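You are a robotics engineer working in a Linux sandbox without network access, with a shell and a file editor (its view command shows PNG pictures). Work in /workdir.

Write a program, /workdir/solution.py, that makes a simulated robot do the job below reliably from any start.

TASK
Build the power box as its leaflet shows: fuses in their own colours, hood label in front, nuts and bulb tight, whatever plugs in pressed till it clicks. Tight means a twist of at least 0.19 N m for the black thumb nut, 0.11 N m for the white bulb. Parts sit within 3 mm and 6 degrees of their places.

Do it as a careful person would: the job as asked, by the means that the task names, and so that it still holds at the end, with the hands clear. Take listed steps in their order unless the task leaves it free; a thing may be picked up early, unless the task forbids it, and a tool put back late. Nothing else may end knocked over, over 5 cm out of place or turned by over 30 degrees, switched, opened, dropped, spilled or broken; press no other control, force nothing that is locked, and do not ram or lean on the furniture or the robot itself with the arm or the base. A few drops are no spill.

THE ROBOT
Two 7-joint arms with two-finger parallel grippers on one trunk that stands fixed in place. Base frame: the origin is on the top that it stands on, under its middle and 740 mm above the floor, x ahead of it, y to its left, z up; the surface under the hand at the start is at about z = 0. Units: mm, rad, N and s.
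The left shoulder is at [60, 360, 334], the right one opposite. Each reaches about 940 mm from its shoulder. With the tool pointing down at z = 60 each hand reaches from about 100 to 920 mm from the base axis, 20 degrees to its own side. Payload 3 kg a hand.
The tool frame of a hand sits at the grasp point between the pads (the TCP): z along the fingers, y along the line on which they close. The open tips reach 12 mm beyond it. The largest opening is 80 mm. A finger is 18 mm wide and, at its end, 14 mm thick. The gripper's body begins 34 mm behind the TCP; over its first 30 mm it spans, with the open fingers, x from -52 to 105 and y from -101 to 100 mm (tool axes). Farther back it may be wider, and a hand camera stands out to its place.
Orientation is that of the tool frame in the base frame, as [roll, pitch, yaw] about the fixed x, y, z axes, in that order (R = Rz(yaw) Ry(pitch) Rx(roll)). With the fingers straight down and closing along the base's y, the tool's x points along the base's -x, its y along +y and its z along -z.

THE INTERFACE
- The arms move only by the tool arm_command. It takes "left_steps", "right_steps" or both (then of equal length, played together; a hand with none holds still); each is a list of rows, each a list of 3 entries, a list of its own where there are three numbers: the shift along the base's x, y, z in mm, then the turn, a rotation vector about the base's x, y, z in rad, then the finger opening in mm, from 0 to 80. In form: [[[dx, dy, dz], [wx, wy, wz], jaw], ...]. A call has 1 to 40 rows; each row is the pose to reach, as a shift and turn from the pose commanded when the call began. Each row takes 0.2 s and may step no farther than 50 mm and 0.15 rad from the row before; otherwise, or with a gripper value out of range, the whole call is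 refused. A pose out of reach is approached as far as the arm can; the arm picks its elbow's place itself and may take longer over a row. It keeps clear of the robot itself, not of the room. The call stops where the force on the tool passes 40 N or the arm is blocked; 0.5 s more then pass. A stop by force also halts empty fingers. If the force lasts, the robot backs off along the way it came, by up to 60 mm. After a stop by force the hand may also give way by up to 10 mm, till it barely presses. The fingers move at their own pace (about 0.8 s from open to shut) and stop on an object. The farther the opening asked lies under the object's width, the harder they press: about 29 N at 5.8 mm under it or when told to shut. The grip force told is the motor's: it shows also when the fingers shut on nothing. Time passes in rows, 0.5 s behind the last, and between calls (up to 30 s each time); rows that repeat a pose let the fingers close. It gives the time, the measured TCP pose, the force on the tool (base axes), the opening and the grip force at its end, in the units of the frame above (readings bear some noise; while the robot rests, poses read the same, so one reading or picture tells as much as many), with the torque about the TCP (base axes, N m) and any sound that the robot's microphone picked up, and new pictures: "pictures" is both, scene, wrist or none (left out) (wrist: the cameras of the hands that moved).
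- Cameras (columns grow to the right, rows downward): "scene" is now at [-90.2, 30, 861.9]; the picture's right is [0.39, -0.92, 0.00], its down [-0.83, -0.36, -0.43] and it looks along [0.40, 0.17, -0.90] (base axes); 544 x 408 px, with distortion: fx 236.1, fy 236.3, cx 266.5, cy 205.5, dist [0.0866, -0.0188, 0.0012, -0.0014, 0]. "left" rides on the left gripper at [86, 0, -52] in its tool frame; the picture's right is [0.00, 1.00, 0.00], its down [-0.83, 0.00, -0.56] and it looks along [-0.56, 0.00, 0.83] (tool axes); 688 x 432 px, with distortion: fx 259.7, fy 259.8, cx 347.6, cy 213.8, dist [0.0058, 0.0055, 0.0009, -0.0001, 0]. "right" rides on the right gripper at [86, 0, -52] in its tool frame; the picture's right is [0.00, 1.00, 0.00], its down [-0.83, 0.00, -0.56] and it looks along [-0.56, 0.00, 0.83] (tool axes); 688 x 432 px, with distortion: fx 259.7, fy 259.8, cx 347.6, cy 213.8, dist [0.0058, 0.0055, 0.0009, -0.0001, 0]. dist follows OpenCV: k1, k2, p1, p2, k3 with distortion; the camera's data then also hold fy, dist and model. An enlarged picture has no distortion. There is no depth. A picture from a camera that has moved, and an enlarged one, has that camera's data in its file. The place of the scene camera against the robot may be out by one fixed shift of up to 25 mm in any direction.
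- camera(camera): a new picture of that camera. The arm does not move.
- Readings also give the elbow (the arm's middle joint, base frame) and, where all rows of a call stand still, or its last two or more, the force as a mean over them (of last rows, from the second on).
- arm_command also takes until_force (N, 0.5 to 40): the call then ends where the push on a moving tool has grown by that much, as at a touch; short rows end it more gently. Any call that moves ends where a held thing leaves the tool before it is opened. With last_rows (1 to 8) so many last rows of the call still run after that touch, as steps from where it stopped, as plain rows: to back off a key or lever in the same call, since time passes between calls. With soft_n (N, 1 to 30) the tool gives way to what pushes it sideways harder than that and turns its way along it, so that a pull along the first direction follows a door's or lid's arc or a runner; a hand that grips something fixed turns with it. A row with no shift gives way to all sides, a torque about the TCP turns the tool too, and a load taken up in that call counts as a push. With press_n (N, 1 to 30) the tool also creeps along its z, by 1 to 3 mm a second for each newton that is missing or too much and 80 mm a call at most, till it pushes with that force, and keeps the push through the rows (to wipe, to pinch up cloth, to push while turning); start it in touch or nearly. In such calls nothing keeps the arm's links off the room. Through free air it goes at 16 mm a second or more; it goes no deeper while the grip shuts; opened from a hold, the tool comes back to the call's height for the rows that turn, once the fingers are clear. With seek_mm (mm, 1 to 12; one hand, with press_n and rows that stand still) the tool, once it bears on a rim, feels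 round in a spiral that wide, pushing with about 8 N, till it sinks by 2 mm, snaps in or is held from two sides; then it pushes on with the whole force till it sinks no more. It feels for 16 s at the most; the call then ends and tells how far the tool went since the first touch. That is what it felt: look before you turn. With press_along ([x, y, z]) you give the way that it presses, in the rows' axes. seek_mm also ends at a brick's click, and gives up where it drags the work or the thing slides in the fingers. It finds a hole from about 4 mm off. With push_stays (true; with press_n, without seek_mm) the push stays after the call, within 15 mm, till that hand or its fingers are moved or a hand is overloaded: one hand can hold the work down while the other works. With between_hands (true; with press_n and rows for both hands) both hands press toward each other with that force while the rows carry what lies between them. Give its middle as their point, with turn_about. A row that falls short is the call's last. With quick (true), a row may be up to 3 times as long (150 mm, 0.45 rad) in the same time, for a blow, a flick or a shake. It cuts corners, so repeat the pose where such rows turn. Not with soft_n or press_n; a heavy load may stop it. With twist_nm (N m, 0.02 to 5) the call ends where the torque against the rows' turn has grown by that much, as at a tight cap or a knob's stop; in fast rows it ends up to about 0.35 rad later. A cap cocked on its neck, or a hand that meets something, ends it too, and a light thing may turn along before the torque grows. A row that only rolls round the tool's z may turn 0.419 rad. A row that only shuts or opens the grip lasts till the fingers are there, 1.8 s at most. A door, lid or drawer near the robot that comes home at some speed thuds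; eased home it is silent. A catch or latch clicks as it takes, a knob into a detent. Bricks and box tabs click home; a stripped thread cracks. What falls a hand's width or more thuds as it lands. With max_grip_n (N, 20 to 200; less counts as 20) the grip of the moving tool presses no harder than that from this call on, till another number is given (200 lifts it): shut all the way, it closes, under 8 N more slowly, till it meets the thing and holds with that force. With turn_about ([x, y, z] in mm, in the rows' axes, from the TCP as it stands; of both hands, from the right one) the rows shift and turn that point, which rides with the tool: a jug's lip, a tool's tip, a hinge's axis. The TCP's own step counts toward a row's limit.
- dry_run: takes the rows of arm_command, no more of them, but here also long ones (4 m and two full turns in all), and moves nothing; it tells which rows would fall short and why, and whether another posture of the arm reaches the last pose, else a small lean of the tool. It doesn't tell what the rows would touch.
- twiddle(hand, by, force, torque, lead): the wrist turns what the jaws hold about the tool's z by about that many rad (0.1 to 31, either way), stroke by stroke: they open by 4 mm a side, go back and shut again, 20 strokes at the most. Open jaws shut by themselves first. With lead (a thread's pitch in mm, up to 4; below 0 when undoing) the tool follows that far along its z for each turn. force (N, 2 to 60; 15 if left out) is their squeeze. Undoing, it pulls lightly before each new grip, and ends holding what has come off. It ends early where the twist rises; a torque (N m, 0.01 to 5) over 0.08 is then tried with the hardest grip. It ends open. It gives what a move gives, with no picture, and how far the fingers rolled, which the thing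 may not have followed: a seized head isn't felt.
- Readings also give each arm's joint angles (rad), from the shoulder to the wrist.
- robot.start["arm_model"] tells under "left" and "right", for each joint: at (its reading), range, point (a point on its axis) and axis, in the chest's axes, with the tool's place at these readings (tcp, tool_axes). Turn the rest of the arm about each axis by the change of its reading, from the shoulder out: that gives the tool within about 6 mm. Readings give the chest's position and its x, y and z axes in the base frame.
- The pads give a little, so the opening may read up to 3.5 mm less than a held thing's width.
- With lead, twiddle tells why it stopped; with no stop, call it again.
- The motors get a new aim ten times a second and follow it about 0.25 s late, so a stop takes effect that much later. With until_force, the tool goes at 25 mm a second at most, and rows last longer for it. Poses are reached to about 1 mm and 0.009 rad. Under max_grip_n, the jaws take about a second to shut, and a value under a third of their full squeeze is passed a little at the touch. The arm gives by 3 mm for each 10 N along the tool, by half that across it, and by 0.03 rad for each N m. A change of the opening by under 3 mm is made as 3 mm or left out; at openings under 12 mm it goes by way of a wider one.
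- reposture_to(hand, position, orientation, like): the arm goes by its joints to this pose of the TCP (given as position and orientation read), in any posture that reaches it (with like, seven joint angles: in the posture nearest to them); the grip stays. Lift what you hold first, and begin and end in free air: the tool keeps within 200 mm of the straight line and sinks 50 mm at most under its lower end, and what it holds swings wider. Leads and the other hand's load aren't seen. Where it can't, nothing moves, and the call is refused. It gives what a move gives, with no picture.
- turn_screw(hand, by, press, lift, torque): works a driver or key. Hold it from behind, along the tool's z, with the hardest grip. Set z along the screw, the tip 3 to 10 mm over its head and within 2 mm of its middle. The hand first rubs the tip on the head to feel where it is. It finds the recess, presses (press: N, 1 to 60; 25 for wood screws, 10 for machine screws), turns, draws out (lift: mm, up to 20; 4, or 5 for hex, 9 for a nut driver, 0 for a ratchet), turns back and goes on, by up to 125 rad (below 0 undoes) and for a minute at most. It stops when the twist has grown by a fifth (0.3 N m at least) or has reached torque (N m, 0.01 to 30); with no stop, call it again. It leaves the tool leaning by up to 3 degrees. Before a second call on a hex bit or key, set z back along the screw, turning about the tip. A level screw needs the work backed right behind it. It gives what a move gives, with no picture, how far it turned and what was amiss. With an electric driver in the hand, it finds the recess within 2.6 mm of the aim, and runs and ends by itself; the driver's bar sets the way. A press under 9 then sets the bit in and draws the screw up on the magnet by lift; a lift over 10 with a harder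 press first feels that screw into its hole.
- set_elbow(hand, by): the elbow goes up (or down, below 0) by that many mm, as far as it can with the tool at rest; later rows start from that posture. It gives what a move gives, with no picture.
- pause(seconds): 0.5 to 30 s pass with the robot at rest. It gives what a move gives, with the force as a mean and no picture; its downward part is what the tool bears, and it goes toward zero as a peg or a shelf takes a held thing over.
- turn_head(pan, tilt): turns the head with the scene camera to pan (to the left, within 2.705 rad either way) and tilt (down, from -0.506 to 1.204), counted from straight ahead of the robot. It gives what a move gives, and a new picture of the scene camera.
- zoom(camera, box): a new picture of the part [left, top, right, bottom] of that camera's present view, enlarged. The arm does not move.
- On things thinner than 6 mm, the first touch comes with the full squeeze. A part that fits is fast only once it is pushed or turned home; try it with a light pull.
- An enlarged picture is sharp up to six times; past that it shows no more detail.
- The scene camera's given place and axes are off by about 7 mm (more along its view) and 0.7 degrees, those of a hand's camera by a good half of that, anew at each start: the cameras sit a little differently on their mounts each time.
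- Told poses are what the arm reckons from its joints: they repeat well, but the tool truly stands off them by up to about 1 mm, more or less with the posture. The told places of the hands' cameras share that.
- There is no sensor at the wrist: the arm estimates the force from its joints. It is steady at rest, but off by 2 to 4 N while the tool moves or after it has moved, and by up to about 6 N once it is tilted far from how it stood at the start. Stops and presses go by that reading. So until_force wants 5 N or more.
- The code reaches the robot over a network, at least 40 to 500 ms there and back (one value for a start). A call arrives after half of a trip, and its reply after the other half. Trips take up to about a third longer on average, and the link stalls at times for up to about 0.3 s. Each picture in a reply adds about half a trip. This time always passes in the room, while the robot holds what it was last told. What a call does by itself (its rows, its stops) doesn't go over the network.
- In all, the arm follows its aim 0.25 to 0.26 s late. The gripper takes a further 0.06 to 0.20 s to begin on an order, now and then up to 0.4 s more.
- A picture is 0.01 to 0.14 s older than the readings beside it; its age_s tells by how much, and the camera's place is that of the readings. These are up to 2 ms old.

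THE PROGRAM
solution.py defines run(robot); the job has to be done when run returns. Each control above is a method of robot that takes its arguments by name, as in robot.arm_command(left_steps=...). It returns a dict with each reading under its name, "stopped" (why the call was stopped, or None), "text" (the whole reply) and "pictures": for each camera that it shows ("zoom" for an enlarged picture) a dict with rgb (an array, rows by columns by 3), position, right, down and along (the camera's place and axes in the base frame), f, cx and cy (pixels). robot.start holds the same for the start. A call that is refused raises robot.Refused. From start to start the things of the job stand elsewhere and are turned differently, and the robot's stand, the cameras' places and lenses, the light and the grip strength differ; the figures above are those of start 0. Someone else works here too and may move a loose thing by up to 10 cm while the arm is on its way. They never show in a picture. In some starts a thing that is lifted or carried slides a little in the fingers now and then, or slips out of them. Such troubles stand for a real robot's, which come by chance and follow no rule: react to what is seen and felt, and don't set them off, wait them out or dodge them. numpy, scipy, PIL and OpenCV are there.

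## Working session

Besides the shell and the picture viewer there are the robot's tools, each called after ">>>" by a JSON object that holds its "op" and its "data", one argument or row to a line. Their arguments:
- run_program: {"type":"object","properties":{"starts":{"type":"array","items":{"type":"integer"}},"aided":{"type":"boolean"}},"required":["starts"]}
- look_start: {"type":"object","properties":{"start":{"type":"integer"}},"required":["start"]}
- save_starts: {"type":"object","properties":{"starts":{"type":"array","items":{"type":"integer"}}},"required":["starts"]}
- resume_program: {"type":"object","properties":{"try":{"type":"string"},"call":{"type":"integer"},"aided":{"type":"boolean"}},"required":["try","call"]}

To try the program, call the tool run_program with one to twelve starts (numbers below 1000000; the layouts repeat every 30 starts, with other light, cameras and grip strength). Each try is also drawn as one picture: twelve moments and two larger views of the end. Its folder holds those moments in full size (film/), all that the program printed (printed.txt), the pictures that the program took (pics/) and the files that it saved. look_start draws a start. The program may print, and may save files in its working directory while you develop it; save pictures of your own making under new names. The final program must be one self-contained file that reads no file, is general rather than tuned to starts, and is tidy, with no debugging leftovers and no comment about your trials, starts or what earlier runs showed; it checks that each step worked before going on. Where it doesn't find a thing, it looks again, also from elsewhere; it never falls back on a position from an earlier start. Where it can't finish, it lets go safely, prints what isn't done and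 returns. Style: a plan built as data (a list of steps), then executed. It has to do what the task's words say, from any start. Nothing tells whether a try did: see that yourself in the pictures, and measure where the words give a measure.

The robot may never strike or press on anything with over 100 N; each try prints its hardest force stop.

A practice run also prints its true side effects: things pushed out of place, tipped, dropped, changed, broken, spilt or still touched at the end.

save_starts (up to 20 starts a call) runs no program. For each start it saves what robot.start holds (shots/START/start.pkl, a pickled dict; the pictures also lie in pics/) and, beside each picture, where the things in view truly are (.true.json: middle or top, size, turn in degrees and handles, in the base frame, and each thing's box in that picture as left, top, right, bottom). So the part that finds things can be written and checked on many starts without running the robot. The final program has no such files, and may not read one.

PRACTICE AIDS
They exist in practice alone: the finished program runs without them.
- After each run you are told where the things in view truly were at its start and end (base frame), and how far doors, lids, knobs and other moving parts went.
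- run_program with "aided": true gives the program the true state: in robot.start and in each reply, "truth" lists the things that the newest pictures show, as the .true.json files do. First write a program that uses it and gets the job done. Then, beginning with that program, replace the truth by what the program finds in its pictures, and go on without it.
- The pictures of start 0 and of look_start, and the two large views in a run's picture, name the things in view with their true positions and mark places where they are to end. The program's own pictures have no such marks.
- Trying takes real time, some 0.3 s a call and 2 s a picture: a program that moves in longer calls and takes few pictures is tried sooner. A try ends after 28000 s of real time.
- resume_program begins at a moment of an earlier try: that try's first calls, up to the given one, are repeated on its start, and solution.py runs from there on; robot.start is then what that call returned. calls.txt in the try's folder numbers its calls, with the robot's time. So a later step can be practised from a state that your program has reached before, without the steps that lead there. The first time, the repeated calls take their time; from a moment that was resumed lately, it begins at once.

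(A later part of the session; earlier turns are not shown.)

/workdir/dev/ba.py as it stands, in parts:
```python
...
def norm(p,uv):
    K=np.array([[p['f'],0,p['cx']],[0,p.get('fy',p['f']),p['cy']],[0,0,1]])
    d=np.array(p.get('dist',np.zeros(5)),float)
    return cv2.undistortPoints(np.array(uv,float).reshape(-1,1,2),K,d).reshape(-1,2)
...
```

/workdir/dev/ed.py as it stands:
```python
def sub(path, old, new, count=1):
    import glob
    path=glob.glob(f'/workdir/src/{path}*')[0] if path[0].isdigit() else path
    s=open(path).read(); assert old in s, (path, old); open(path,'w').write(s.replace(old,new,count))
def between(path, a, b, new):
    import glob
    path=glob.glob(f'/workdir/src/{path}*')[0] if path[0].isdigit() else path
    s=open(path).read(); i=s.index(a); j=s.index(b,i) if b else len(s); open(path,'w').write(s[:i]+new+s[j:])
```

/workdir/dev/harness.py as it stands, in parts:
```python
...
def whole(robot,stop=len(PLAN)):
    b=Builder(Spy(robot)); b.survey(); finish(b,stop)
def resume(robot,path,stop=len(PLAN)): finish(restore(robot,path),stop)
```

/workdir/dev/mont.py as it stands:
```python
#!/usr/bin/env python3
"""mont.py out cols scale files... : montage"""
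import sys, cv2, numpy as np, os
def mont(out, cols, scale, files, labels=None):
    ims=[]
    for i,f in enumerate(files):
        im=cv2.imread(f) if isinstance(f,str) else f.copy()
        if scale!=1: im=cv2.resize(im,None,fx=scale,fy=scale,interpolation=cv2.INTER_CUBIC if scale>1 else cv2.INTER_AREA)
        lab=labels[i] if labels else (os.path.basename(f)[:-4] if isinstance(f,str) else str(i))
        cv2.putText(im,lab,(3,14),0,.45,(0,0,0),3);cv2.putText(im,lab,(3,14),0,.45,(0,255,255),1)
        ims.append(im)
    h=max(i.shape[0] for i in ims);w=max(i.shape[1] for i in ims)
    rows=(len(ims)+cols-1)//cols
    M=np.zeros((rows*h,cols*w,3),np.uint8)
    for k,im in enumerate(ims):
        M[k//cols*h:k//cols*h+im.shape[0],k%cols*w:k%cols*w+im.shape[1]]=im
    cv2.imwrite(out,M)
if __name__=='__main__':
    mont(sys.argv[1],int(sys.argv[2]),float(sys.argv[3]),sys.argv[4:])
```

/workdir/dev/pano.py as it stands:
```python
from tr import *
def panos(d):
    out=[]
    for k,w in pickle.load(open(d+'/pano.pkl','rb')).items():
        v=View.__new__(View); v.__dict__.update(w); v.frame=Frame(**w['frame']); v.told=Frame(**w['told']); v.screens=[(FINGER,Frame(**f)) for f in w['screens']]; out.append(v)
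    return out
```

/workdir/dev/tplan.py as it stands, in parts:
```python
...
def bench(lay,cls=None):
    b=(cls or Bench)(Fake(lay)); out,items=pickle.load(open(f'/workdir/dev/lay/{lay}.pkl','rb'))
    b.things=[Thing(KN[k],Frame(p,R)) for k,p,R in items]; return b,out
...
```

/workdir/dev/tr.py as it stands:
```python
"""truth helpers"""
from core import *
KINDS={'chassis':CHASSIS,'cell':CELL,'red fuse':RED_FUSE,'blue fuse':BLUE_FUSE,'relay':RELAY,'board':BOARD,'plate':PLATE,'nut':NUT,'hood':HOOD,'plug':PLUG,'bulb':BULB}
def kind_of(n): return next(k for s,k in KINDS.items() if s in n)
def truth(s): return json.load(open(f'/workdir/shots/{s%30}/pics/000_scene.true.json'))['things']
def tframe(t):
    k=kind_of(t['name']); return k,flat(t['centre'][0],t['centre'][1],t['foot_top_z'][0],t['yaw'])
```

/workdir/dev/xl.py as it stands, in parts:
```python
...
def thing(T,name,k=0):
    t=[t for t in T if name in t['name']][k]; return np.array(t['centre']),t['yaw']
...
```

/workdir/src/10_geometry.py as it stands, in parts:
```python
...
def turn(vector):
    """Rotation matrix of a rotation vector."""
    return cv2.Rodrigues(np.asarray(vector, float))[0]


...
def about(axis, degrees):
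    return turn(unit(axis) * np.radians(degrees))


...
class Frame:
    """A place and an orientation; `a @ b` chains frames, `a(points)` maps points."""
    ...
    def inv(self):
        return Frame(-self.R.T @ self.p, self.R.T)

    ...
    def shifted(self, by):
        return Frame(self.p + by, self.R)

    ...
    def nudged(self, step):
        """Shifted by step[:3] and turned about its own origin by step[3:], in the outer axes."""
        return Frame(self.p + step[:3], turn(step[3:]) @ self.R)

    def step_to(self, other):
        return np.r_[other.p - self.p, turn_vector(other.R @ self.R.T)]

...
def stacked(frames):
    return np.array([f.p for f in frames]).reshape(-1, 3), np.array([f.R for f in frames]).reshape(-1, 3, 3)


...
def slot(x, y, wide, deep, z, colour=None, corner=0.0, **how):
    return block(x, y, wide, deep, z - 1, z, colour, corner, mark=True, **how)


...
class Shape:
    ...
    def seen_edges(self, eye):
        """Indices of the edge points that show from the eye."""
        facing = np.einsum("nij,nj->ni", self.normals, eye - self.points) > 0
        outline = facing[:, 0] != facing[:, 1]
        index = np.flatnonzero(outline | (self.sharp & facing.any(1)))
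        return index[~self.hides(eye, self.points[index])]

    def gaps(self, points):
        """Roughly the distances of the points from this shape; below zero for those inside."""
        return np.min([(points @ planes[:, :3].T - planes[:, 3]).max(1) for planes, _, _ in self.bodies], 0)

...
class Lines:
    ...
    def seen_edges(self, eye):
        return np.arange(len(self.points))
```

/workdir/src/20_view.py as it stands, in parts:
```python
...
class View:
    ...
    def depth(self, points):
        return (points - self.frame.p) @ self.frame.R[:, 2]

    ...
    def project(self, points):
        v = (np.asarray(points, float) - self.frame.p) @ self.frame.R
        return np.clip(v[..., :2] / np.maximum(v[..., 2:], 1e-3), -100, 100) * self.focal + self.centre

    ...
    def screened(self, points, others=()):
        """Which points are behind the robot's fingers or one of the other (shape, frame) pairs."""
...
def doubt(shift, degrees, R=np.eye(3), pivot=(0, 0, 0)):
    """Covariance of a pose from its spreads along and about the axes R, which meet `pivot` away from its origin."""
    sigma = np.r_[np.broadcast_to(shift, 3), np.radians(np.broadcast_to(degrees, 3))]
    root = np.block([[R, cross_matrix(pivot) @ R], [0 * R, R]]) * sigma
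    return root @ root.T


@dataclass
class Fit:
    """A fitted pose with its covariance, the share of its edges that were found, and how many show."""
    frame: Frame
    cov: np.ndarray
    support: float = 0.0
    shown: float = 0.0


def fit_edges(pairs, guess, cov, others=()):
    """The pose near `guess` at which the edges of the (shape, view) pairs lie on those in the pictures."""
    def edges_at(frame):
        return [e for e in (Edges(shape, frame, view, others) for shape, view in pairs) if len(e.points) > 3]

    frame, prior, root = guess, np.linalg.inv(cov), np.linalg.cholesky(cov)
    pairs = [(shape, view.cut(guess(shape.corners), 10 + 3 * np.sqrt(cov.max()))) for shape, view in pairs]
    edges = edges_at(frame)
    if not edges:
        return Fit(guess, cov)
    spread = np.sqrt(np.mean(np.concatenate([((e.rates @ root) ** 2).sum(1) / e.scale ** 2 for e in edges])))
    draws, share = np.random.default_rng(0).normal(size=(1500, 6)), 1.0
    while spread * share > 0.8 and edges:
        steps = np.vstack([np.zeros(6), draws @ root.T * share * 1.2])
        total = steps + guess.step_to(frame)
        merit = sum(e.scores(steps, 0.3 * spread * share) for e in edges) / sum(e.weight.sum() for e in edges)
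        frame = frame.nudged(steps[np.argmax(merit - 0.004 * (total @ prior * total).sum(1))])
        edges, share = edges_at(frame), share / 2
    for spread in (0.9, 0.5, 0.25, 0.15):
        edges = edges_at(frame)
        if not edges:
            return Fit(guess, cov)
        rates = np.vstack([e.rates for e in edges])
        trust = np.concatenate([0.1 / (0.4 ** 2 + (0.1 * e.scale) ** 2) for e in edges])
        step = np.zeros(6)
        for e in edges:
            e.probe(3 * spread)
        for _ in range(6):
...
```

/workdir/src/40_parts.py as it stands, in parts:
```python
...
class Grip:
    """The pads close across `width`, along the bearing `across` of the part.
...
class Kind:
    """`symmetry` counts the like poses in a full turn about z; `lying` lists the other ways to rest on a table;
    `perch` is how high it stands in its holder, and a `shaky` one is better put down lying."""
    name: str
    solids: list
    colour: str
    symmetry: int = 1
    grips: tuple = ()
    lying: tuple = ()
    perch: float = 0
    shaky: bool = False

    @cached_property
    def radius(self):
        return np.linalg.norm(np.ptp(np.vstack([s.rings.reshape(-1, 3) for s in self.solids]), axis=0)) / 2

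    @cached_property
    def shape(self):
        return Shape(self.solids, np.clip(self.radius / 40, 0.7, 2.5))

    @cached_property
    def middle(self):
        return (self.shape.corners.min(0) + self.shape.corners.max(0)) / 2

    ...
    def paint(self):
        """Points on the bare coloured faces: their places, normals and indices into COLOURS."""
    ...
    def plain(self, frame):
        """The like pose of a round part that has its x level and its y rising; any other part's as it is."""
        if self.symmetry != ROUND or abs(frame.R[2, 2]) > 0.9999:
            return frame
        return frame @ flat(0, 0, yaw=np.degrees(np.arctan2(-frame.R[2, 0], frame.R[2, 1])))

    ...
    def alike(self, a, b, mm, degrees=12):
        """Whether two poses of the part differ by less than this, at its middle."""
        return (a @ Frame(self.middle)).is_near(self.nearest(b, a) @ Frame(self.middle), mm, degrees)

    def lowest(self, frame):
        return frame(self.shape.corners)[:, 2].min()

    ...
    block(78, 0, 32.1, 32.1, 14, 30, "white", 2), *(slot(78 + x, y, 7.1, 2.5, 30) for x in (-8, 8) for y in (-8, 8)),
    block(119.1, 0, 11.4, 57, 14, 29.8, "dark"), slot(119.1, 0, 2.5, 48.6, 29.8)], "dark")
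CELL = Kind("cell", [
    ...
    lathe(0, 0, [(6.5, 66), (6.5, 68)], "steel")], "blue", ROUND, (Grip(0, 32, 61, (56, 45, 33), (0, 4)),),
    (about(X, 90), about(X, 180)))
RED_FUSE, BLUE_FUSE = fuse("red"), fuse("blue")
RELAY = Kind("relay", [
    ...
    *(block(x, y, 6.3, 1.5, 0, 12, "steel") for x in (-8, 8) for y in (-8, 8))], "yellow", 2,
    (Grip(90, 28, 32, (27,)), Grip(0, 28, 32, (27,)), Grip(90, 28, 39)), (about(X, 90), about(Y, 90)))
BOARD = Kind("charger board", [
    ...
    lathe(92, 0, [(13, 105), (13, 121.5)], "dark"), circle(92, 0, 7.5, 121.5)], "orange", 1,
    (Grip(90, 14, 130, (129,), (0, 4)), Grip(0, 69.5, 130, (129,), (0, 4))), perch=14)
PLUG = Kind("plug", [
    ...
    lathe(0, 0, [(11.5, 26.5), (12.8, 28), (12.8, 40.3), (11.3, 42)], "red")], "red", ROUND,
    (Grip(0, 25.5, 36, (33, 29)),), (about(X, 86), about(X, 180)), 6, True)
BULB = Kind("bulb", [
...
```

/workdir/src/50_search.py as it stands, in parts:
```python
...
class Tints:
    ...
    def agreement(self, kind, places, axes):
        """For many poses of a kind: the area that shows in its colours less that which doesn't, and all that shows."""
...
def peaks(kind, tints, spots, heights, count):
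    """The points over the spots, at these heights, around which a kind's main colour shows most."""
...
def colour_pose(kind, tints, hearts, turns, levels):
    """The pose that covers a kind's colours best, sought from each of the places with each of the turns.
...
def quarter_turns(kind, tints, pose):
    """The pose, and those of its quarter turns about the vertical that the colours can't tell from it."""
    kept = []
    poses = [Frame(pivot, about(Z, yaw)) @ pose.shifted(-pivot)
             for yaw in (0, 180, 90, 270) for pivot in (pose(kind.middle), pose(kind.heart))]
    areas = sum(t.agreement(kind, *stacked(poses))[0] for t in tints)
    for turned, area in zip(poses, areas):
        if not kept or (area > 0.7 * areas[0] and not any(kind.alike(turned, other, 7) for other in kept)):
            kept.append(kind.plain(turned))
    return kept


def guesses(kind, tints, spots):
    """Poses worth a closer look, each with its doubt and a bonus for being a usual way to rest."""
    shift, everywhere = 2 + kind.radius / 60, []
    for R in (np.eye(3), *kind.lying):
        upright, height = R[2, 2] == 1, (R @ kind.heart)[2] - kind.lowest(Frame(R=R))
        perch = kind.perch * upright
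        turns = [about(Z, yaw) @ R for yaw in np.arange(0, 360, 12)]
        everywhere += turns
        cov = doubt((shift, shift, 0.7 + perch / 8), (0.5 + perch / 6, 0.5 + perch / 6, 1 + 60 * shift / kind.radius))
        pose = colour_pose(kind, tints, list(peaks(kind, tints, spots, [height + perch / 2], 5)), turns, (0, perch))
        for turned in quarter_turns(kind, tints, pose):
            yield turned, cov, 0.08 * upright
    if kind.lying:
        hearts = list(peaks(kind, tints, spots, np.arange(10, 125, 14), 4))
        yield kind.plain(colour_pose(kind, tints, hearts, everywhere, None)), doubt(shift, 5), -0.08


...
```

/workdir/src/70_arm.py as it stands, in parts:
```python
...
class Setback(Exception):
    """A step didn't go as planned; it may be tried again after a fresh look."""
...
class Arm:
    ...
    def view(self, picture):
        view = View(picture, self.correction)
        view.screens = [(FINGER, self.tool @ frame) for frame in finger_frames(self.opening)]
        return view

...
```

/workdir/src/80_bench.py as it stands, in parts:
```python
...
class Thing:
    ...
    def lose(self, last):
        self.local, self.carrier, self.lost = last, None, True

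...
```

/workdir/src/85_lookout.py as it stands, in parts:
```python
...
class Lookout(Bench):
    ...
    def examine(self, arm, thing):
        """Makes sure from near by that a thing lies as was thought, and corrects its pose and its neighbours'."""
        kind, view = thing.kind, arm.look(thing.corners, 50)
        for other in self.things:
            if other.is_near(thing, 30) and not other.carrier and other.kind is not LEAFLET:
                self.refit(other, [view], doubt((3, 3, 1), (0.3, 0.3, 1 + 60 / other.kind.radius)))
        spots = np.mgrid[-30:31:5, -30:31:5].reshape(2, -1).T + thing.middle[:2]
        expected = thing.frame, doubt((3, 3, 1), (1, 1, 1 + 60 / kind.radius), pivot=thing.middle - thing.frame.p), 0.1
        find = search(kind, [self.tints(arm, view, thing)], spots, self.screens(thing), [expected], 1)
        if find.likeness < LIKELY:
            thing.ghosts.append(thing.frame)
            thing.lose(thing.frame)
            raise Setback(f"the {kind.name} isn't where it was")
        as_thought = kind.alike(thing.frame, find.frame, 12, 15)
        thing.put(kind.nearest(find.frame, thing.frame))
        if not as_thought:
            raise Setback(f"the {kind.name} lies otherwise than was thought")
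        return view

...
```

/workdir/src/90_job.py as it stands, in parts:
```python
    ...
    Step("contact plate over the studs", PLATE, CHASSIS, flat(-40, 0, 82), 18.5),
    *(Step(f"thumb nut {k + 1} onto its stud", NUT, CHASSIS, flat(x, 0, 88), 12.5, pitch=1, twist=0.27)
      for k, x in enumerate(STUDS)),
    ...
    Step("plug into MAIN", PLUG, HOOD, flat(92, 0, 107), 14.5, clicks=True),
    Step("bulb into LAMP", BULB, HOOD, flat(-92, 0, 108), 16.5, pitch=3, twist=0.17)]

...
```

```bash
cd /workdir && python - <<'E'
import sys; sys.path.insert(0,'dev')
from ed import *
between('50','    kept = []\n    poses','    areas = sum','''    heart, kept = pose(kind.heart), []
    poses = [Frame(heart, about(Z, yaw)) @ pose.shifted(-heart) for yaw in (0, 180, 90, 270)]
''')
between('50','def guesses(','@dataclass\nclass Find','''def settled(kind, pose, tints, others):
    """An upright pose, slid along the line of sight until it stands on the table or in a holder that is near."""
    held = any(shape.gaps(frame.inv([(*pose.p[:2], 5)]))[0] < 0 for shape, frame in others)
    sight, drop = pose(kind.middle) - np.mean([t.view.frame.p for t in tints], 0), pose.p[2] - kind.perch * held
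    return pose.shifted(-sight * drop / sight[2]) if pose.R[2, 2] > 0.99 and abs(drop) < kind.perch + 2 else pose


def guesses(kind, tints, spots, others):
    """Poses worth a closer look, each with its doubt."""
    shift, everywhere = 2 + kind.radius / 60, []
    for R in (np.eye(3), *kind.lying):
        height, perch = (R @ kind.heart)[2] - kind.lowest(Frame(R=R)), kind.perch * (R[2, 2] == 1)
        turns = [about(Z, yaw) @ R for yaw in np.arange(0, 360, 12)]
        everywhere += turns
        cov = doubt((shift, shift, 0.8), (0.5 + perch / 6, 0.5 + perch / 6, 1 + 60 * shift / kind.radius))
        pose = colour_pose(kind, tints, list(peaks(kind, tints, spots, [height + perch / 2], 5)), turns, (0, perch))
        for turned in quarter_turns(kind, tints, pose):
            yield settled(kind, turned, tints, others), cov
    if kind.lying:
        hearts = list(peaks(kind, tints, spots, np.arange(10, 125, 14), 4))
        yield kind.plain(colour_pose(kind, tints, hearts, everywhere, None)), doubt(shift, 5)


def usualness(kind, frame):
    """A bonus for standing upright, none for lying in a known way, and a penalty for any other pose."""
    if not -3 < kind.lowest(frame) < kind.perch + 3:
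        return -0.08
    slopes = np.abs(np.arccos(np.clip([R[2, 2] for R in (frame.R, np.eye(3), *kind.lying)], -1, 1)))
    like = np.abs(slopes[1:] - slopes[0]) < 0.15
    return 0.08 if like[0] else 0.0 if like.any() else -0.08


''')
between('50','@dataclass\nclass Find',None,'''@dataclass
class Find:
    """A pose, how much it looks like the thing (1 at best), and the edge length and the area that it accounts for."""
    frame: Frame
    likeness: float
    evidence: np.ndarray
    bonus: float


def appraise(kind, tints, others, pose, cov, bonus=0.0):
    """Fits a pose to each view by itself, as the cameras don't quite agree."""
    fits = [fit_edges([(kind.shape, t.view)], pose, cov, others) for t in tints]
    area, shown = sum(np.ravel(t.agreement(kind, *stacked([fit.frame]))) for t, fit in zip(tints, fits))
    found, length = np.array([fit.support * fit.shown for fit in fits]) + 1e-6, sum(fit.shown for fit in fits)
    frame = pose.nudged(np.average([pose.step_to(fit.frame) for fit in fits], 0, found))
    likeness = 0.5 * found.sum() / max(length, 25) + 0.5 * area / max(shown, 0.12 * len(kind.paint[0]))
    return Find(frame, likeness, np.array([found.sum() - 0.3 * length, area]), bonus + usualness(kind, frame))


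def likeliest(finds):
    most = 1 + np.abs([find.evidence for find in finds]).max(0)
    return max(finds, key=lambda find: 0.5 * find.likeness + 0.35 * (find.evidence / most).sum() + find.bonus)


def search(kind, tints, spots, others, expected=(), rounds=3):
    """The likeliest find of a kind near the spots; `expected` may hold more guesses."""
    finds = [appraise(kind, tints, others, *guess) for guess in (*expected, *guesses(kind, tints, spots, others))]
    best = likeliest(finds)
    if kind.twin is not None:
        twin = best.frame @ Frame(kind.middle, kind.twin) @ Frame(-kind.middle)
        best = likeliest([*finds, appraise(kind, tints, others, twin, doubt(1 + kind.radius / 60, 1))])
    spots = spots[np.linalg.norm(spots - best.frame(kind.heart)[:2], axis=1) > 40]
    if best.likeness > 0.55 or rounds == 1 or len(spots) == 0:
        return best
    return max(best, search(kind, tints, spots, others, (), rounds - 1), key=lambda find: find.likeness + find.bonus)
''')
sub('40','''    `perch` is how high it stands in its holder, and a `shaky` one is better put down lying."""''','''    `perch` is how high it stands in its holder, and a `shaky` one is better put down lying.
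    After the turn `twin` it looks nearly the same."""''')
sub('40','''    shaky: bool = False
''','''    shaky: bool = False
    twin: np.ndarray = None
''')
sub('40','''slot(119.1, 0, 2.5, 48.6, 29.8)], "dark")''','''slot(119.1, 0, 2.5, 48.6, 29.8)], "dark", twin=about(Z, 180))''')
sub('40','''    (about(X, 90), about(X, 180)))
RED''','''    (about(X, 90), about(X, 180)), twin=about(X, 180))
RED''')
sub('40','''Grip(90, 28, 39)), (about(X, 90), about(Y, 90)))''','''Grip(90, 28, 39)), (about(X, 90), about(Y, 90)), twin=about(Z, 90))''')
sub('40','''    (about(X, 90), about(X, 180)))
HOOD''','''    (about(X, 90), about(X, 180)), twin=about(X, 180))
HOOD''')
sub('40','''(0, 4))), perch=14)''','''(0, 4))), perch=14, twin=about(Z, 180))''')
sub('40','''about(X, 180)), 6, True)''','''about(X, 180)), 6, True, about(X, 180))''')
between('85','        spots = np.mgrid[-30:31','        as_thought','''        spots = np.mgrid[-30:31:5, -30:31:5].reshape(2, -1).T + thing.middle[:2]
        tints, screens = [self.tints(arm, view, thing)], self.screens(thing)
        cov = doubt((3, 3, 0.8), (1, 1, 1 + 60 / kind.radius), pivot=thing.middle - thing.frame.p)
        find = search(kind, tints, spots, screens, [(settled(kind, thing.frame, tints, screens), cov, 0.02)], 1)
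        as_thought = kind.alike(thing.frame, find.frame, 12, 15)
        if find.likeness < LIKELY + 0.1 * (not as_thought):
            thing.ghosts.append(thing.frame)
            thing.lose(thing.frame)
            raise Setback(f"the {kind.name} isn't where it was")
''')
sub('85','''        as_thought = kind.alike(thing.frame, find.frame, 12, 15)
        thing.put(kind.nearest''','''        thing.put(kind.nearest''')
E
cd dev; export OMP_NUM_THREADS=1; A=(7 21 31 32 34 44 48 53 59 60 63 65 66 68 69 70 71 72 73 75); (python tsearch.py ${A[@]:0:10} > /tmp/a.txt 2>&1 &  python tsearch.py ${A[@]:10} > /tmp/b.txt 2>&1; wait); cat /tmp/a.txt /tmp/b.txt | sed 's/ ce[4-6][0-9] / /g;s/ ce[4-6][0-9] / /g'; grep -n "twiddl" -A1 ../runs/033_start6/log.txt | cut -c1-330
```

```text
7 21s ho78 ch77 le78@535,-68,8 co74 ra62 ce61 bu67 bu52 re65 ch49 pl72 re64 bl73 th84 th84
21 21s ho73 ch75 le71@544,46,-1 co73 ra76 ce57 ce74!(5mm tilt 178/0 yaw 0) bu71 bu79 re67 ch47 pl66!(2mm tilt 6/180 yaw 0) re75 bl51 th86 th81
31 17s ho75 ch76 le82@554,-121,3 co79 ra75 ce63 bu85 bu67 re72 ch43 pl59 re71 bl71 th85 th85
32 29s ho73 ch72 le79@556,258,0 co82 ra79 ce54 bu72 bu66 re67 ch44 pl66 re70 bl60 th84 th78
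34 22s ho74 ch77 le73@533,298,0 co79 ra75 ce55 bu75 bu73 re56 ch39 pl68 re61 bl58 th82 th83
44 24s ho76 ch74 le80@547,-52,0 co72 ra65 ce54 bu84!(7mm tilt 18/0 yaw 0) bu45 re63 ch44 pl72 re59 bl70 th85 th82
48 20s ho75 ch78 le78@491,167,-1 co80 ra74 ce65 ce66!(6mm tilt 8/0 yaw 0) bu71 bu75 re63 ch48 pl77 re69 bl66 th84 th85
53 23s ho71 ch75 le79@549,156,0 co82 ra71 ce58 bu75 bu76 re64 ch40 pl71 re48 bl57 th86 th84
59 22s ho76 ch75 le82@543,280,-2 co76 ra72 ce56 bu70 bu77 re70 ch45 pl69 re63 bl67 th84 th81
60 21s ho75 ch76 le80@505,209,-1 co81 ra58 ce62 bu76 bu63 re76 ch46 pl75 re70 bl66 th86 th87
63 22s ho74 ch73 le77@485,315,0 co78 ra70 ce60 bu77 bu41 re65 ch46 pl69 re60 bl56 th88 th85
65 19s ho72 ch75 le81@548,-196,1 co75 ra67 ce57 bu75 bu65 re60 ch18!(12mm tilt 1/3 yaw -80) pl60 re49 bl55 th84 th84
66 20s ho74 ch74 le78@529,226,-1 co82 ra55 ce59 bu83 bu35 re70 ch46 pl73 re62 bl60 th83 th83
68 19s ho72 ch77 le79@547,111,0 co82 ra69 ce64 bu73 bu47 re64 ch50 pl74 re70 bl66 th84 th86
69 20s ho78 ch65 le80@554,36,1 co74 ra73 ce58 bu84 bu45 re63 ch50 pl66 re62 bl60 th87 th85
70 21s ho80 ch75 le71@540,101,-3 co80 ra73 ce57 bu86 bu43 re64 ch47 pl70 re61 bl62 th88 th84
71 21s ho70 ch77 le78@552,118,0 co78 ra75 ce61 bu84 bu47 re64 ch46 pl75!(4mm tilt 7/0 yaw 0) re61 bl60 th88 th85
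72 19s ho67 ch71 le76@495,234,0 co76 ra68 ce56 bu73 bu71 re66 ch40 pl70 re60 bl62 th80 th76
73 22s ho81 ch75 le77@517,103,0 co77 ra72 ce66 bu76 bu78 re65 ch45 pl68 re61 bl64 th86 th85
75 28s ho71 ch77 le75@528,120,2 co78 ra75 ce58 bu69 bu80 re64 ch53 pl72 re59 bl65 th85 th84
583:652 twiddl r by=15.7 force=12 torque=0.27 lead=0.5 -> t 1061.8 316.7 189.7 105.9 F -0.6 0.2 0.6 w 39.8 0.0 fingers rolled: 15.708 strokes: 7 Tz -0.22 q 0.976 0.501 0.161 2.014 -0.133 0.623 0.227
584-   fit screw thumb nut 0.73 n200 [ 0.8  1.4 -3.5 -1.8  0.8  0. ] 
--
587:656 twiddl r by=15.7 force=12 torque=0.27 lead=0.5 -> t 1126.7 316.8 190.0 101.2 F -1.1 -0.6 1.5 w 38.9 0.1 fingers rolled: 15.708 strokes: 7 Tz -0.06 q 0.991 0.511 0.143 2.007 -0.119 0.623 0.232
588-   fit screw thumb nut 0.71 n202 [ 0.1  0.3 -2.8 -0.3  0.   0. ] 
--
591:660 twiddl r by=15.1 force=12 torque=0.27 lead=0.5 -> t 1166.5 316.9 189.6 101.0 F -0.5 -1.4 0.8 w 38.9 0.1 fingers rolled: 6.65 strokes: 5 stopped: the twist at the wrist rose to the torque asked for Tz 0.08 q 0.89 0.524 0.246 2.002 -0.197 0.635 -0.161
592-   fit screw thumb nut 0.68 n200 [ 0.7 -0.6 -0.8 -0.1  0.1 -0. ] 
--
782:930 twiddl l by=15.7 force=12 torque=0.27 lead=0.5 -> t 1546.1 311.0 46.2 106.9 F 0.2 0.5 0.7 w 39.8 0.1 fingers rolled: 15.708 strokes: 7 Tz 0.04 q 0.449 0.066 0.426 2.73 -0.175 0.337 -1.578
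783-   fit screw thumb nut 0.74 n200 [ 0.3  0.8 -2.  -0.5  0.2 -0. ] 
--
786:934 twiddl l by=15.7 force=12 torque=0.27 lead=0.5 -> t 1611.2 311.1 46.3 104.1 F 1.2 -0.5 0.7 w 38.9 0.1 fingers rolled: 15.708 strokes: 7 Tz -0.15 q 0.08 0.101 0.771 2.719 -0.218 0.351 -1.578
787-   fit screw thumb nut 0.73 n200 [ 0.6  0.2 -2.3  0.3 -0.2  0. ] 
--
789:937 twiddl l by=15.7 force=12 torque=0.27 lead=0.5 -> t 1649.5 311.3 46.7 102.4 F 0.0 0.1 0.1 w 38.9 0.0 fingers rolled: 6.37 strokes: 5 stopped: the twist at the wrist rose to the torque asked for Tz 0.11 q 0.19 0.098 0.668 2.717 -0.18 0.354 -0.895
790-   fit screw thumb nut 0.73 n197 [-0.7  0.1 -0.9  0.4  0.1  0. ] 
--
944:1064 twiddl r by=6.28 force=12 torque=0.17 lead=0.5 -> t 1869.6 315.8 169.7 174.4 F -0.3 0.0 2.8 w 65.3 0.0 fingers rolled: 6.283 strokes: 3 Tz -0.21 q 0.913 0.335 0.218 2.065 -0.124 0.759 0.461
945-   fit screw bulb 0.60 n186 [ 0.3  0.2 -3.  -0.1  0.   0. ] 
--
947:1067 twiddl r by=6.28 force=12 torque=0.17 lead=0.5 -> t 1901.1 315.8 169.5 170.8 F -1.5 1.1 1.7 w 65.3 0.1 fingers rolled: 6.283 strokes: 3 Tz -0.16 q 0.827 0.344 0.3 2.073 -0.15 0.742 0.478
948-   fit screw bulb 0.63 n185 [ 0.5  0.  -2.8  0.   0.2  0. ] 
--
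950:1070 twiddl r by=6.28 force=12 torque=0.17 lead=0.5 -> t 1932.4 315.6 169.6 168.2 F -0.3 -1.9 1.4 w 65.3 0.1 fingers rolled: 6.283 strokes: 3 Tz -0.06 q 0.787 0.354 0.342 2.073 -0.176 0.737 0.494
951-   fit screw bulb 0.66 n163 [-0.2 -0.  -2.8  0.  -0.   0. ] 
--
954:1074 twiddl r by=6.28 force=12 torque=0.17 lead=0.5 -> t 1949.2 316.1 169.7 167.6 F -1.4 -0.8 0.1 w 65.3 0.0 fingers rolled: 0.209 strokes: 2 stopped: the twist at the wrist rose to the torque asked for Tz -0.14 q 0.859 0.353 0.271 2.063 -0.133 0.75 0.96
955-   fit screw bulb 0.73 n162 [-0.2  0.1 -0.3  0.  -0.  -0.1] 
```

```bash
cd /workdir && sed -n '1,59p' src/10_geometry.py; cat > dev/core.py <<'E'
import glob, pickle, sys, os, json
_here=os.path.dirname(os.path.abspath(__file__))
for _f in sorted(glob.glob(_here+'/../src/*.py')):
    exec(compile(open(_f).read(), _f, 'exec'))
np.set_printoptions(precision=2,suppress=True,linewidth=170)
from mont import mont
def draw(view, items, scale=1, gamma=1):
    im=np.ascontiguousarray((255*(view.rgb[...,::-1]/255.)**gamma).astype(np.uint8))
    if scale!=1: im=cv2.resize(im,None,fx=scale,fy=scale,interpolation=cv2.INTER_CUBIC)
    for shape,frame in items:
        i=shape.seen_edges(frame.inv(view.frame.p)); P=frame(shape.points[i])
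        P=P[(view.depth(P)>10)]; P=P[~view.screened(P)] if len(P) else P
        for u in (view.project(P)+.5)*scale-.5:
            if 0<=u[0]<im.shape[1]-2 and 0<=u[1]<im.shape[0]-1: im[int(round(u[1])),int(round(u[0]))]=(0,255,0); im[int(round(u[1]))+1-1,int(round(u[0]))+1]=(0,255,0)
    return im
def hef(v): return Frame(v[:3],turn(v[3:]))
Frame.__repr__=lambda self: f"{np.round(self.p, 1)} {np.round(Rotation.from_matrix(self.R).as_euler('ZYX', degrees=True), 1)}"
E
cat > dev/go.sh <<'E'
#!/bin/bash
# go.sh [state file] [stop] : snapshots src+dev and writes the dev solution.py
S=/workdir/snap/$(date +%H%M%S); mkdir -p $S/dev $S/src; cp /workdir/src/*.py $S/src; cp /workdir/dev/{core,harness,tr,mont}.py $S/dev
if [ -z "$1" -o "$1" = - ]; then B="whole(robot,${2:-16})"; else B="resume(robot,'/workdir/$1',${2:-16})"; fi
cat > /workdir/solution.py <<F
import sys; sys.path.insert(0,'$S/dev')
from harness import *
def run(robot): $B
F
E
cat > dev/build.sh <<'E'
#!/bin/bash
cat /workdir/src/*.py > /workdir/solution.py && python -m pyflakes /workdir/solution.py 2>/dev/null; python -c "import ast;ast.parse(open('/workdir/solution.py').read())" && wc /workdir/solution.py
E
chmod +x dev/*.sh; python - <<'E'
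import sys; sys.path.insert(0,'/workdir/dev')
from ed import *
sub('90','twist=0.27','twist=0.32'); sub('90','twist=0.17','twist=0.2')
E
dev/go.sh
```

```text
import itertools
from dataclasses import dataclass, field
from functools import cache, cached_property

import cv2
import numpy as np
from scipy import ndimage
from scipy.spatial.transform import Rotation

# ---------------------------------------------------------------------------
# Frames
# ---------------------------------------------------------------------------

X, Y, Z = np.eye(3)


def unit(v):
    v = np.asarray(v, float)
    return v / np.maximum(np.linalg.norm(v, axis=-1, keepdims=True), 1e-12)


def cross_matrix(v):
    return np.cross(np.eye(3), v)


def turn(vector):
    """Rotation matrix of a rotation vector."""
    return cv2.Rodrigues(np.asarray(vector, float))[0]


def turn_vector(matrix):
    return Rotation.from_matrix(matrix).as_rotvec()


def about(axis, degrees):
    return turn(unit(axis) * np.radians(degrees))


def angle_between(a, b):
    return np.degrees(np.arccos(np.clip(unit(a) @ unit(b), -1, 1)))


class Frame:
    """A place and an orientation; `a @ b` chains frames, `a(points)` maps points."""

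    def __init__(self, p=(0, 0, 0), R=np.eye(3)):
        self.p, self.R = np.array(p, float), np.array(R, float)

    def __matmul__(self, other):
        return Frame(self(other.p), self.R @ other.R)

    def __call__(self, points):
        return np.asarray(points, float) @ self.R.T + self.p

    @property
    def inv(self):
        return Frame(-self.R.T @ self.p, self.R.T)

    @property
```

>>> {"op": "run_program", "data": {
  "starts": [76,77,79,80]
}}

```text
start 76: the program did not end by itself; ended at 203 s after 117 calls; force stops 0; side effects: none; picture: runs/034_start76/film.png
truly, at the start (base frame, mm): power box chassis middle [311.0, 176.0, 51.0], turned -93.0 degrees; large blue cell middle [569.0, -149.0, 34.0], turned -174.0 degrees; large blue cell middle [343.0, -137.0, 34.0], turned -21.0 degrees; large blue cell middle [195.0, -131.0, 34.0], turned -59.0 degrees; large blue cell middle [113.0, -126.0, 34.0], turned 103.0 degrees; large blue cell middle [664.0, -128.0, 34.0], turned -148.0 degrees; large blue cell middle [90.0, 139.0, 34.0], turned 33.0 degrees; contact plate middle [451.0, 267.0, 9.0], turned -92.0 degrees; red fuse middle [445.0, -20.0, 25.0], turned -90.0 degrees; blue fuse middle [445.0, -80.0, 25.0], turned -90.0 degrees; yellow relay middle [283.0, -85.0, 20.0], turned -52.0 degrees; charger board middle [445.0, -189.0, 34.0], turned -90.0 degrees; black thumb nut middle [475.0, 115.0, 8.0], turned 94.0 degrees; black thumb nut middle [426.0, 52.0, 8.0], turned -85.0 degrees; orange hood middle [429.0, 554.0, 68.0], turned -74.0 degrees; red isolator plug middle [445.0, -240.0, 27.0], turned -90.0 degrees
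truly, at the end (base frame, mm): power box chassis middle [311.0, 176.0, 51.0], turned -93.0 degrees; large blue cell middle [569.0, -149.0, 34.0], turned -174.0 degrees; large blue cell middle [341.0, 255.0, 48.0], turned 128.0 degrees; large blue cell middle [195.0, -131.0, 34.0], turned -59.0 degrees; large blue cell middle [113.0, -126.0, 34.0], turned 103.0 degrees; large blue cell middle [664.0, -128.0, 34.0], turned -148.0 degrees; large blue cell middle [289.0, 258.0, 48.0], turned -62.0 degrees; contact plate middle [451.0, 267.0, 9.0], turned -92.0 degrees; red fuse middle [445.0, -20.0, 25.0], turned -90.0 degrees; blue fuse middle [445.0, -80.0, 25.0], turned -90.0 degrees; yellow relay middle [283.0, -85.0, 20.0], turned -52.0 degrees; charger board middle [445.0, -189.0, 34.0], turned -90.0 degrees; black thumb nut middle [475.0, 115.0, 8.0], turned 94.0 degrees; black thumb nut middle [426.0, 52.0, 8.0], turned -85.0 degrees; orange hood middle [429.0, 554.0, 68.0], turned -74.0 degrees; red isolator plug middle [445.0, -240.0, 27.0], turned -90.0 degrees

start 77: the program ran to its end; ended at 869 s after 646 calls; force stops 0; side effects: none; picture: runs/034_start77/film.png
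truly, at the start (base frame, mm): power box chassis middle [314.0, 205.0, 51.0], turned -89.0 degrees; large blue cell middle [214.0, -291.0, 34.0], turned -147.0 degrees; large blue cell middle [176.0, 163.0, 34.0], turned 23.0 degrees; large blue cell middle [551.0, -249.0, 34.0], turned -163.0 degrees; large blue cell middle [99.0, 46.0, 34.0], turned -46.0 degrees; large blue cell middle [245.0, -1.0, 34.0], turned 6.0 degrees; large blue cell middle [277.0, -104.0, 34.0], turned -130.0 degrees; contact plate middle [471.0, 319.0, 9.0], turned -85.0 degrees; red fuse middle [445.0, 30.0, 25.0], turned -90.0 degrees; blue fuse middle [445.0, -30.0, 25.0], turned -90.0 degrees; yellow relay middle [512.0, 19.0, 20.0], turned -111.0 degrees; charger board middle [445.0, -139.0, 34.0], turned -90.0 degrees; black thumb nut middle [436.0, 189.0, 8.0], turned 137.0 degrees; black thumb nut middle [317.0, 2.0, 8.0], turned -80.0 degrees; orange hood middle [342.0, 568.0, 68.0], turned -142.0 degrees; red isolator plug middle [445.0, -190.0, 27.0], turned -90.0 degrees
truly, at the end (base frame, mm): power box chassis middle [314.0, 205.0, 51.0], turned -89.0 degrees; large blue cell middle [340.0, 205.0, 48.0], turned 131.0 degrees; large blue cell middle [286.0, 285.0, 48.0], turned -9.0 degrees; large blue cell middle [340.0, 246.0, 48.0], turned -71.0 degrees; large blue cell middle [287.0, 245.0, 48.0], turned -125.0 degrees; large blue cell middle [338.0, 286.0, 48.0], turned -43.0 degrees; large blue cell middle [287.0, 204.0, 48.0], turned -99.0 degrees; contact plate middle [471.0, 319.0, 9.0], turned -85.0 degrees; red fuse middle [273.0, 126.0, 35.0], turned -89.0 degrees; blue fuse middle [357.0, 127.0, 35.0], turned -89.0 degrees; yellow relay middle [512.0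, 19.0, 20.0], turned -111.0 degrees; charger board middle [445.0, -139.0, 34.0], turned -90.0 degrees; black thumb nut middle [436.0, 189.0, 8.0], turned 137.0 degrees; black thumb nut middle [317.0, 2.0, 8.0], turned -80.0 degrees; orange hood middle [342.0, 568.0, 68.0], turned -142.0 degrees; red isolator plug middle [445.0, -190.0, 27.0], turned -90.0 degrees
relay into its socket: the relay isn't where it was
relay into its socket: the relay isn't where it was
relay into its socket: the robot finds no way there
relay into its socket: the relay isn't where it was
relay into its socket: the relay isn't where it was
relay into its socket: the robot finds no way there
relay into its socket: there is no clear way
relay into its socket: there is no clear way
relay into its socket: the robot finds no way there
relay into its socket: the robot finds no way there
relay into its socket: there is no clear way
relay into its socket: the robot finds no way there
relay into its socket: the robot finds no way there
relay into its socket: the robot finds no way there
relay into its socket: the robot finds no way there
relay into its socket: the robot finds no way there
/workdir/snap/114423/dev/harness.py:66: UserWarning: Gimbal lock detected. Setting third angle to zero since it is not possible to uniquely determine all angles.
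  log('   search',kind.name,'%.2f'%r.likeness,'bonus',r.bonus,r.frame, np.round(expected[0][0].step_to(kind.nearest(r.frame,expected[0][0]))*D,1) if expected else '')
relay into its socket: the relay isn't where it was
relay into its socket: there is no clear way
relay into its socket: there is no clear way
relay into its socket: there is no clear way
relay into its socket: there is no clear way
relay into its socket: there is no clear way
relay into its socket: the relay isn't where it was
relay into its socket: the robot finds no way there
relay into its socket: the robot finds no way there
relay into its socket: the robot finds no way there
relay into its socket: the arm didn't get where it was sent
relay into its socket: the robot finds no way there
relay into its socket: the robot finds no way there
relay into its socket: the robot finds no way there
built 8 calls 511 cpu 229

start 79: the program ran to its end; ended at 351 s after 242 calls; force stops 1, the hardest at 46 N; side effects: bb fuse red is still touched; picture: runs/034_start79/film.png
truly, at the start (base frame, mm): power box chassis middle [301.0, 239.0, 51.0], turned -85.0 degrees; large blue cell middle [170.0, 176.0, 34.0], turned -81.0 degrees; large blue cell middle [320.0, -58.0, 34.0], turned 60.0 degrees; large blue cell middle [108.0, 25.0, 34.0], turned 171.0 degrees; large blue cell middle [406.0, -274.0, 34.0], turned -169.0 degrees; large blue cell middle [609.0, -104.0, 34.0], turned -69.0 degrees; large blue cell middle [263.0, -285.0, 34.0], turned 92.0 degrees; contact plate middle [463.0, 360.0, 9.0], turned -91.0 degrees; red fuse middle [464.0, 74.0, 25.0], turned -90.0 degrees; blue fuse middle [465.0, -46.0, 25.0], turned 77.0 degrees; yellow relay middle [389.0,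 -194.0, 20.0], turned 71.0 degrees; charger board middle [463.0, -95.0, 34.0], turned -90.0 degrees; black thumb nut middle [456.0, 212.0, 8.0], turned -38.0 degrees; black thumb nut middle [427.0, 142.0, 8.0], turned -71.0 degrees; orange hood middle [276.0, 610.0, 68.0], turned 164.0 degrees; red isolator plug middle [462.0, -146.0, 27.0], turned -90.0 degrees
truly, at the end (base frame, mm): power box chassis middle [301.0, 239.0, 51.0], turned -85.0 degrees; large blue cell middle [269.0, 316.0, 48.0], turned 53.0 degrees; large blue cell middle [319.0, 321.0, 48.0], turned 0.0 degrees; large blue cell middle [276.0, 237.0, 48.0], turned 110.0 degrees; large blue cell middle [324.0, 280.0, 48.0], turned -134.0 degrees; large blue cell middle [272.0, 276.0, 48.0], turned -8.0 degrees; large blue cell middle [327.0, 241.0, 48.0], turned 104.0 degrees; contact plate middle [463.0, 360.0, 9.0], turned -91.0 degrees; red fuse middle [463.0, 75.0, 76.0], turned -91.0 degrees; blue fuse middle [465.0, -46.0, 25.0], turned 77.0 degrees; yellow relay middle [389.0, -194.0, 20.0], turned 71.0 degrees; charger board middle [462.0, -95.0, 34.0], turned -90.0 degrees; black thumb nut middle [456.0, 212.0, 8.0], turned -38.0 degrees; black thumb nut middle [427.0, 142.0, 8.0], turned -71.0 degrees; orange hood middle [276.0, 610.0, 68.0], turned 164.0 degrees; red isolator plug middle [462.0, -146.0, 27.0], turned -90.0 degrees
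red fuse into the red holder: there is no place to put the red fuse down
red fuse into the red holder: there is no place to put the red fuse down
red fuse into the red holder: there is no place to put the red fuse down
red fuse into the red holder: there is no place to put the red fuse down
red fuse into the red holder: there is no place to put the red fuse down
red fuse into the red holder: there is no place to put the red fuse down
red fuse into the red holder: there is no place to put the red fuse down
red fuse into the red holder: there is no place to put the red fuse down
red fuse into the red holder: there is no place to put the red fuse down
red fuse into the red holder: there is no place to put the red fuse down
red fuse into the red holder: there is no place to put the red fuse down
red fuse into the red holder: there is no place to put the red fuse down
red fuse into the red holder: there is no place to put the red fuse down
red fuse into the red holder: there is no place to put the red fuse down
red fuse into the red holder: there is no place to put the red fuse down
red fuse into the red holder: there is no place to put the red fuse down
red fuse into the red holder: there is no place to put the red fuse down
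red fuse into the red holder: there is no place to put the red fuse down
red fuse into the red holder: there is no place to put the red fuse down
red fuse into the red holder: there is no place to put the red fuse down
red fuse into the red holder: there is no place to put the red fuse down
red fuse into the red holder: there is no place to put the red fuse down
red fuse into the red holder: there is no place to put the red fuse down
red fuse into the red holder: there is no place to put the red fuse down
red fuse into the red holder: there is no place to put the red fuse down
red fuse into the red holder: there is no place to put the red fuse down
red fuse into the red holder: there is no place to put the red fuse down
red fuse into the red holder: there is no place to put the red fuse down
red fuse into the red holder: there is no place to put the red fuse down
letting go: there is no place to put the red fuse down
letting go: there is no place to put the red fuse down
letting go: there is no place to put the red fuse down
built 6 calls 242 cpu 104

start 80: the program ran to its end; ended at 1538 s after 828 calls; force stops 0; side effects: none; picture: runs/034_start80/film.png
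truly, at the start (base frame, mm): power box chassis middle [258.0, 131.0, 51.0], turned -77.0 degrees; large blue cell middle [161.0, -142.0, 34.0], turned 136.0 degrees; large blue cell middle [344.0, -189.0, 34.0], turned -87.0 degrees; large blue cell middle [97.0, 46.0, 34.0], turned 79.0 degrees; large blue cell middle [328.0, -64.0, 34.0], turned -88.0 degrees; large blue cell middle [544.0, -187.0, 34.0], turned 22.0 degrees; large blue cell middle [272.0, -175.0, 34.0], turned -74.0 degrees; contact plate middle [427.0, 239.0, 9.0], turned -94.0 degrees; red fuse middle [445.0, -20.0, 25.0], turned -90.0 degrees; blue fuse middle [445.0, -80.0, 25.0], turned -90.0 degrees; yellow relay middle [516.0, 28.0, 20.0], turned 106.0 degrees; charger board middle [445.0, -189.0, 34.0], turned -90.0 degrees; black thumb nut middle [399.0, 74.0, 8.0], turned -107.0 degrees; black thumb nut middle [443.0, 70.0, 8.0], turned 0.0 degrees; orange hood middle [314.0, 535.0, 68.0], turned 52.0 degrees; red isolator plug middle [462.0, -306.0, 21.0], turned -105.0 degrees
truly, at the end (base frame, mm): power box chassis middle [258.0, 131.0, 51.0], turned -77.0 degrees; yellow relay middle [275.0, 54.0, 38.0], turned -77.0 degrees; orange hood middle [258.0, 131.0, 82.0], turned -77.0 degrees; white bulb middle [241.0, -335.0, 19.0], turned -126.0 degrees; wooden bulb holder middle [305.0, -270.0, 11.0], turned -90.0 degrees
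blue fuse into the blue holder: there is too little room at the blue fuse
relay into its socket: the relay lies otherwise than was thought
relay into its socket: the relay didn't go in
relay into its socket: the relay lies otherwise than was thought
charger board into its slot: the charger board lies otherwise than was thought
bulb into LAMP: the bulb lies otherwise than was thought
bulb into LAMP: the bulb lies otherwise than was thought
bulb into LAMP: the arm didn't get where it was sent
bulb into LAMP: the robot finds no way there
bulb into LAMP: the arm didn't get where it was sent
bulb into LAMP: the arm didn't get where it was sent
bulb into LAMP: the arm didn't get where it was sent
bulb into LAMP: the arm didn't get where it was sent
bulb into LAMP: the arm didn't get where it was sent
bulb into LAMP: the arm didn't get where it was sent
bulb into LAMP: the arm didn't get where it was sent
bulb into LAMP: the arm didn't get where it was sent
bulb into LAMP: the arm didn't get where it was sent
bulb into LAMP: the arm didn't get where it was sent
bulb into LAMP: the robot finds no way there
bulb into LAMP: the robot finds no way there
bulb into LAMP: the arm didn't get where it was sent
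bulb into LAMP: the arm didn't get where it was sent
bulb into LAMP: the robot finds no way there
bulb into LAMP: the arm didn't get where it was sent
bulb into LAMP: the arm didn't get where it was sent
bulb into LAMP: the robot finds no way there
bulb into LAMP: the arm didn't get where it was sent
bulb into LAMP: the arm didn't get where it was sent
bulb into LAMP: the robot finds no way there
bulb into LAMP: the arm didn't get where it was sent
bulb into LAMP: the arm didn't get where it was sent
bulb into LAMP: the robot finds no way there
bulb into LAMP: the arm didn't get where it was sent
bulb into LAMP: the arm didn't get where it was sent
built 15 calls 765 cpu 355
```

```bash
cd /workdir; tail -12 runs/034_start76/log.txt | cut -c1-200; cat runs/034_start76/printed.txt; tail -3 runs/034_start76/calls.txt; ls runs/034_start76 | grep -v "^s"; free -m; dmesg 2>/dev/null | tail -3
```

```text
111 arm_co r 5x(-0.4 0.1 0.0 r0.0 j0) press_n=8 -> t 180.0 341.8 254.4 75.5 F 2.9 -3.5 7.4 w 31.4 28.8
112 arm_co r 1x(0.0 0.0 0.0 r0.0 j38) -> t 182.0 341.8 254.2 75.5 F 2.1 -1.6 -0.5 w 37.4 0.0
113 arm_co r 1x(0.0 0.0 40.0 r0.0 j38) -> t 183.0 340.7 254.2 111.8 F 1.2 0.0 -0.6 w 37.4 0.1
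   fit inspect chassis 0.77 n751 [-0.3  0.1  0.   0.  -0.1  0. ] 
   fit inspect cell 0.75 0.76 n397 [-0.8  0.5  0.3  0.1  0.2 -0.2] 
== state 0114 call 114
==== done cell 2 into its well
== state 0114 call 114
-- take cell [ 569.6 -150.7   -0.5] [-92.   -0.6   0.6] right cost 0.0 jaw 38 [ 569.1 -150.1   60.5] [-152.7    0.2 -179.2] cpu 47
115 arm_co r 2x(0.0 0.0 62.8 r0.0 j38) -> t 193.1 341.0 254.7 174.3 F 0.7 0.6 -0.9 w 37.4 0.0
116 repost r  -> t 198.2 569.1 -150.3 175.9 F 0.5 0.2 1.0 w 37.4 0.0 Tz -0.1 q 0.391 0.227 0.002 2.218 -0.019 0.691 -0.073
117 arm_co r 2x(-0.0 0.2 -65.4 r0.3 j38) -> t 202.5 569.6 -149.8 110.2 F 1.0 -0.4 0.7 w 37.4 0.1
115 193.1 s arm_command
116 198.2 s reposture_to
117 202.5 s arm_command
calls.txt
film
film.png
log.txt
pics
printed.txt
               total        used        free      shared  buff/cache   available
Mem:            3984         290        3727          13         181        3694
Swap:              0           0           0
```

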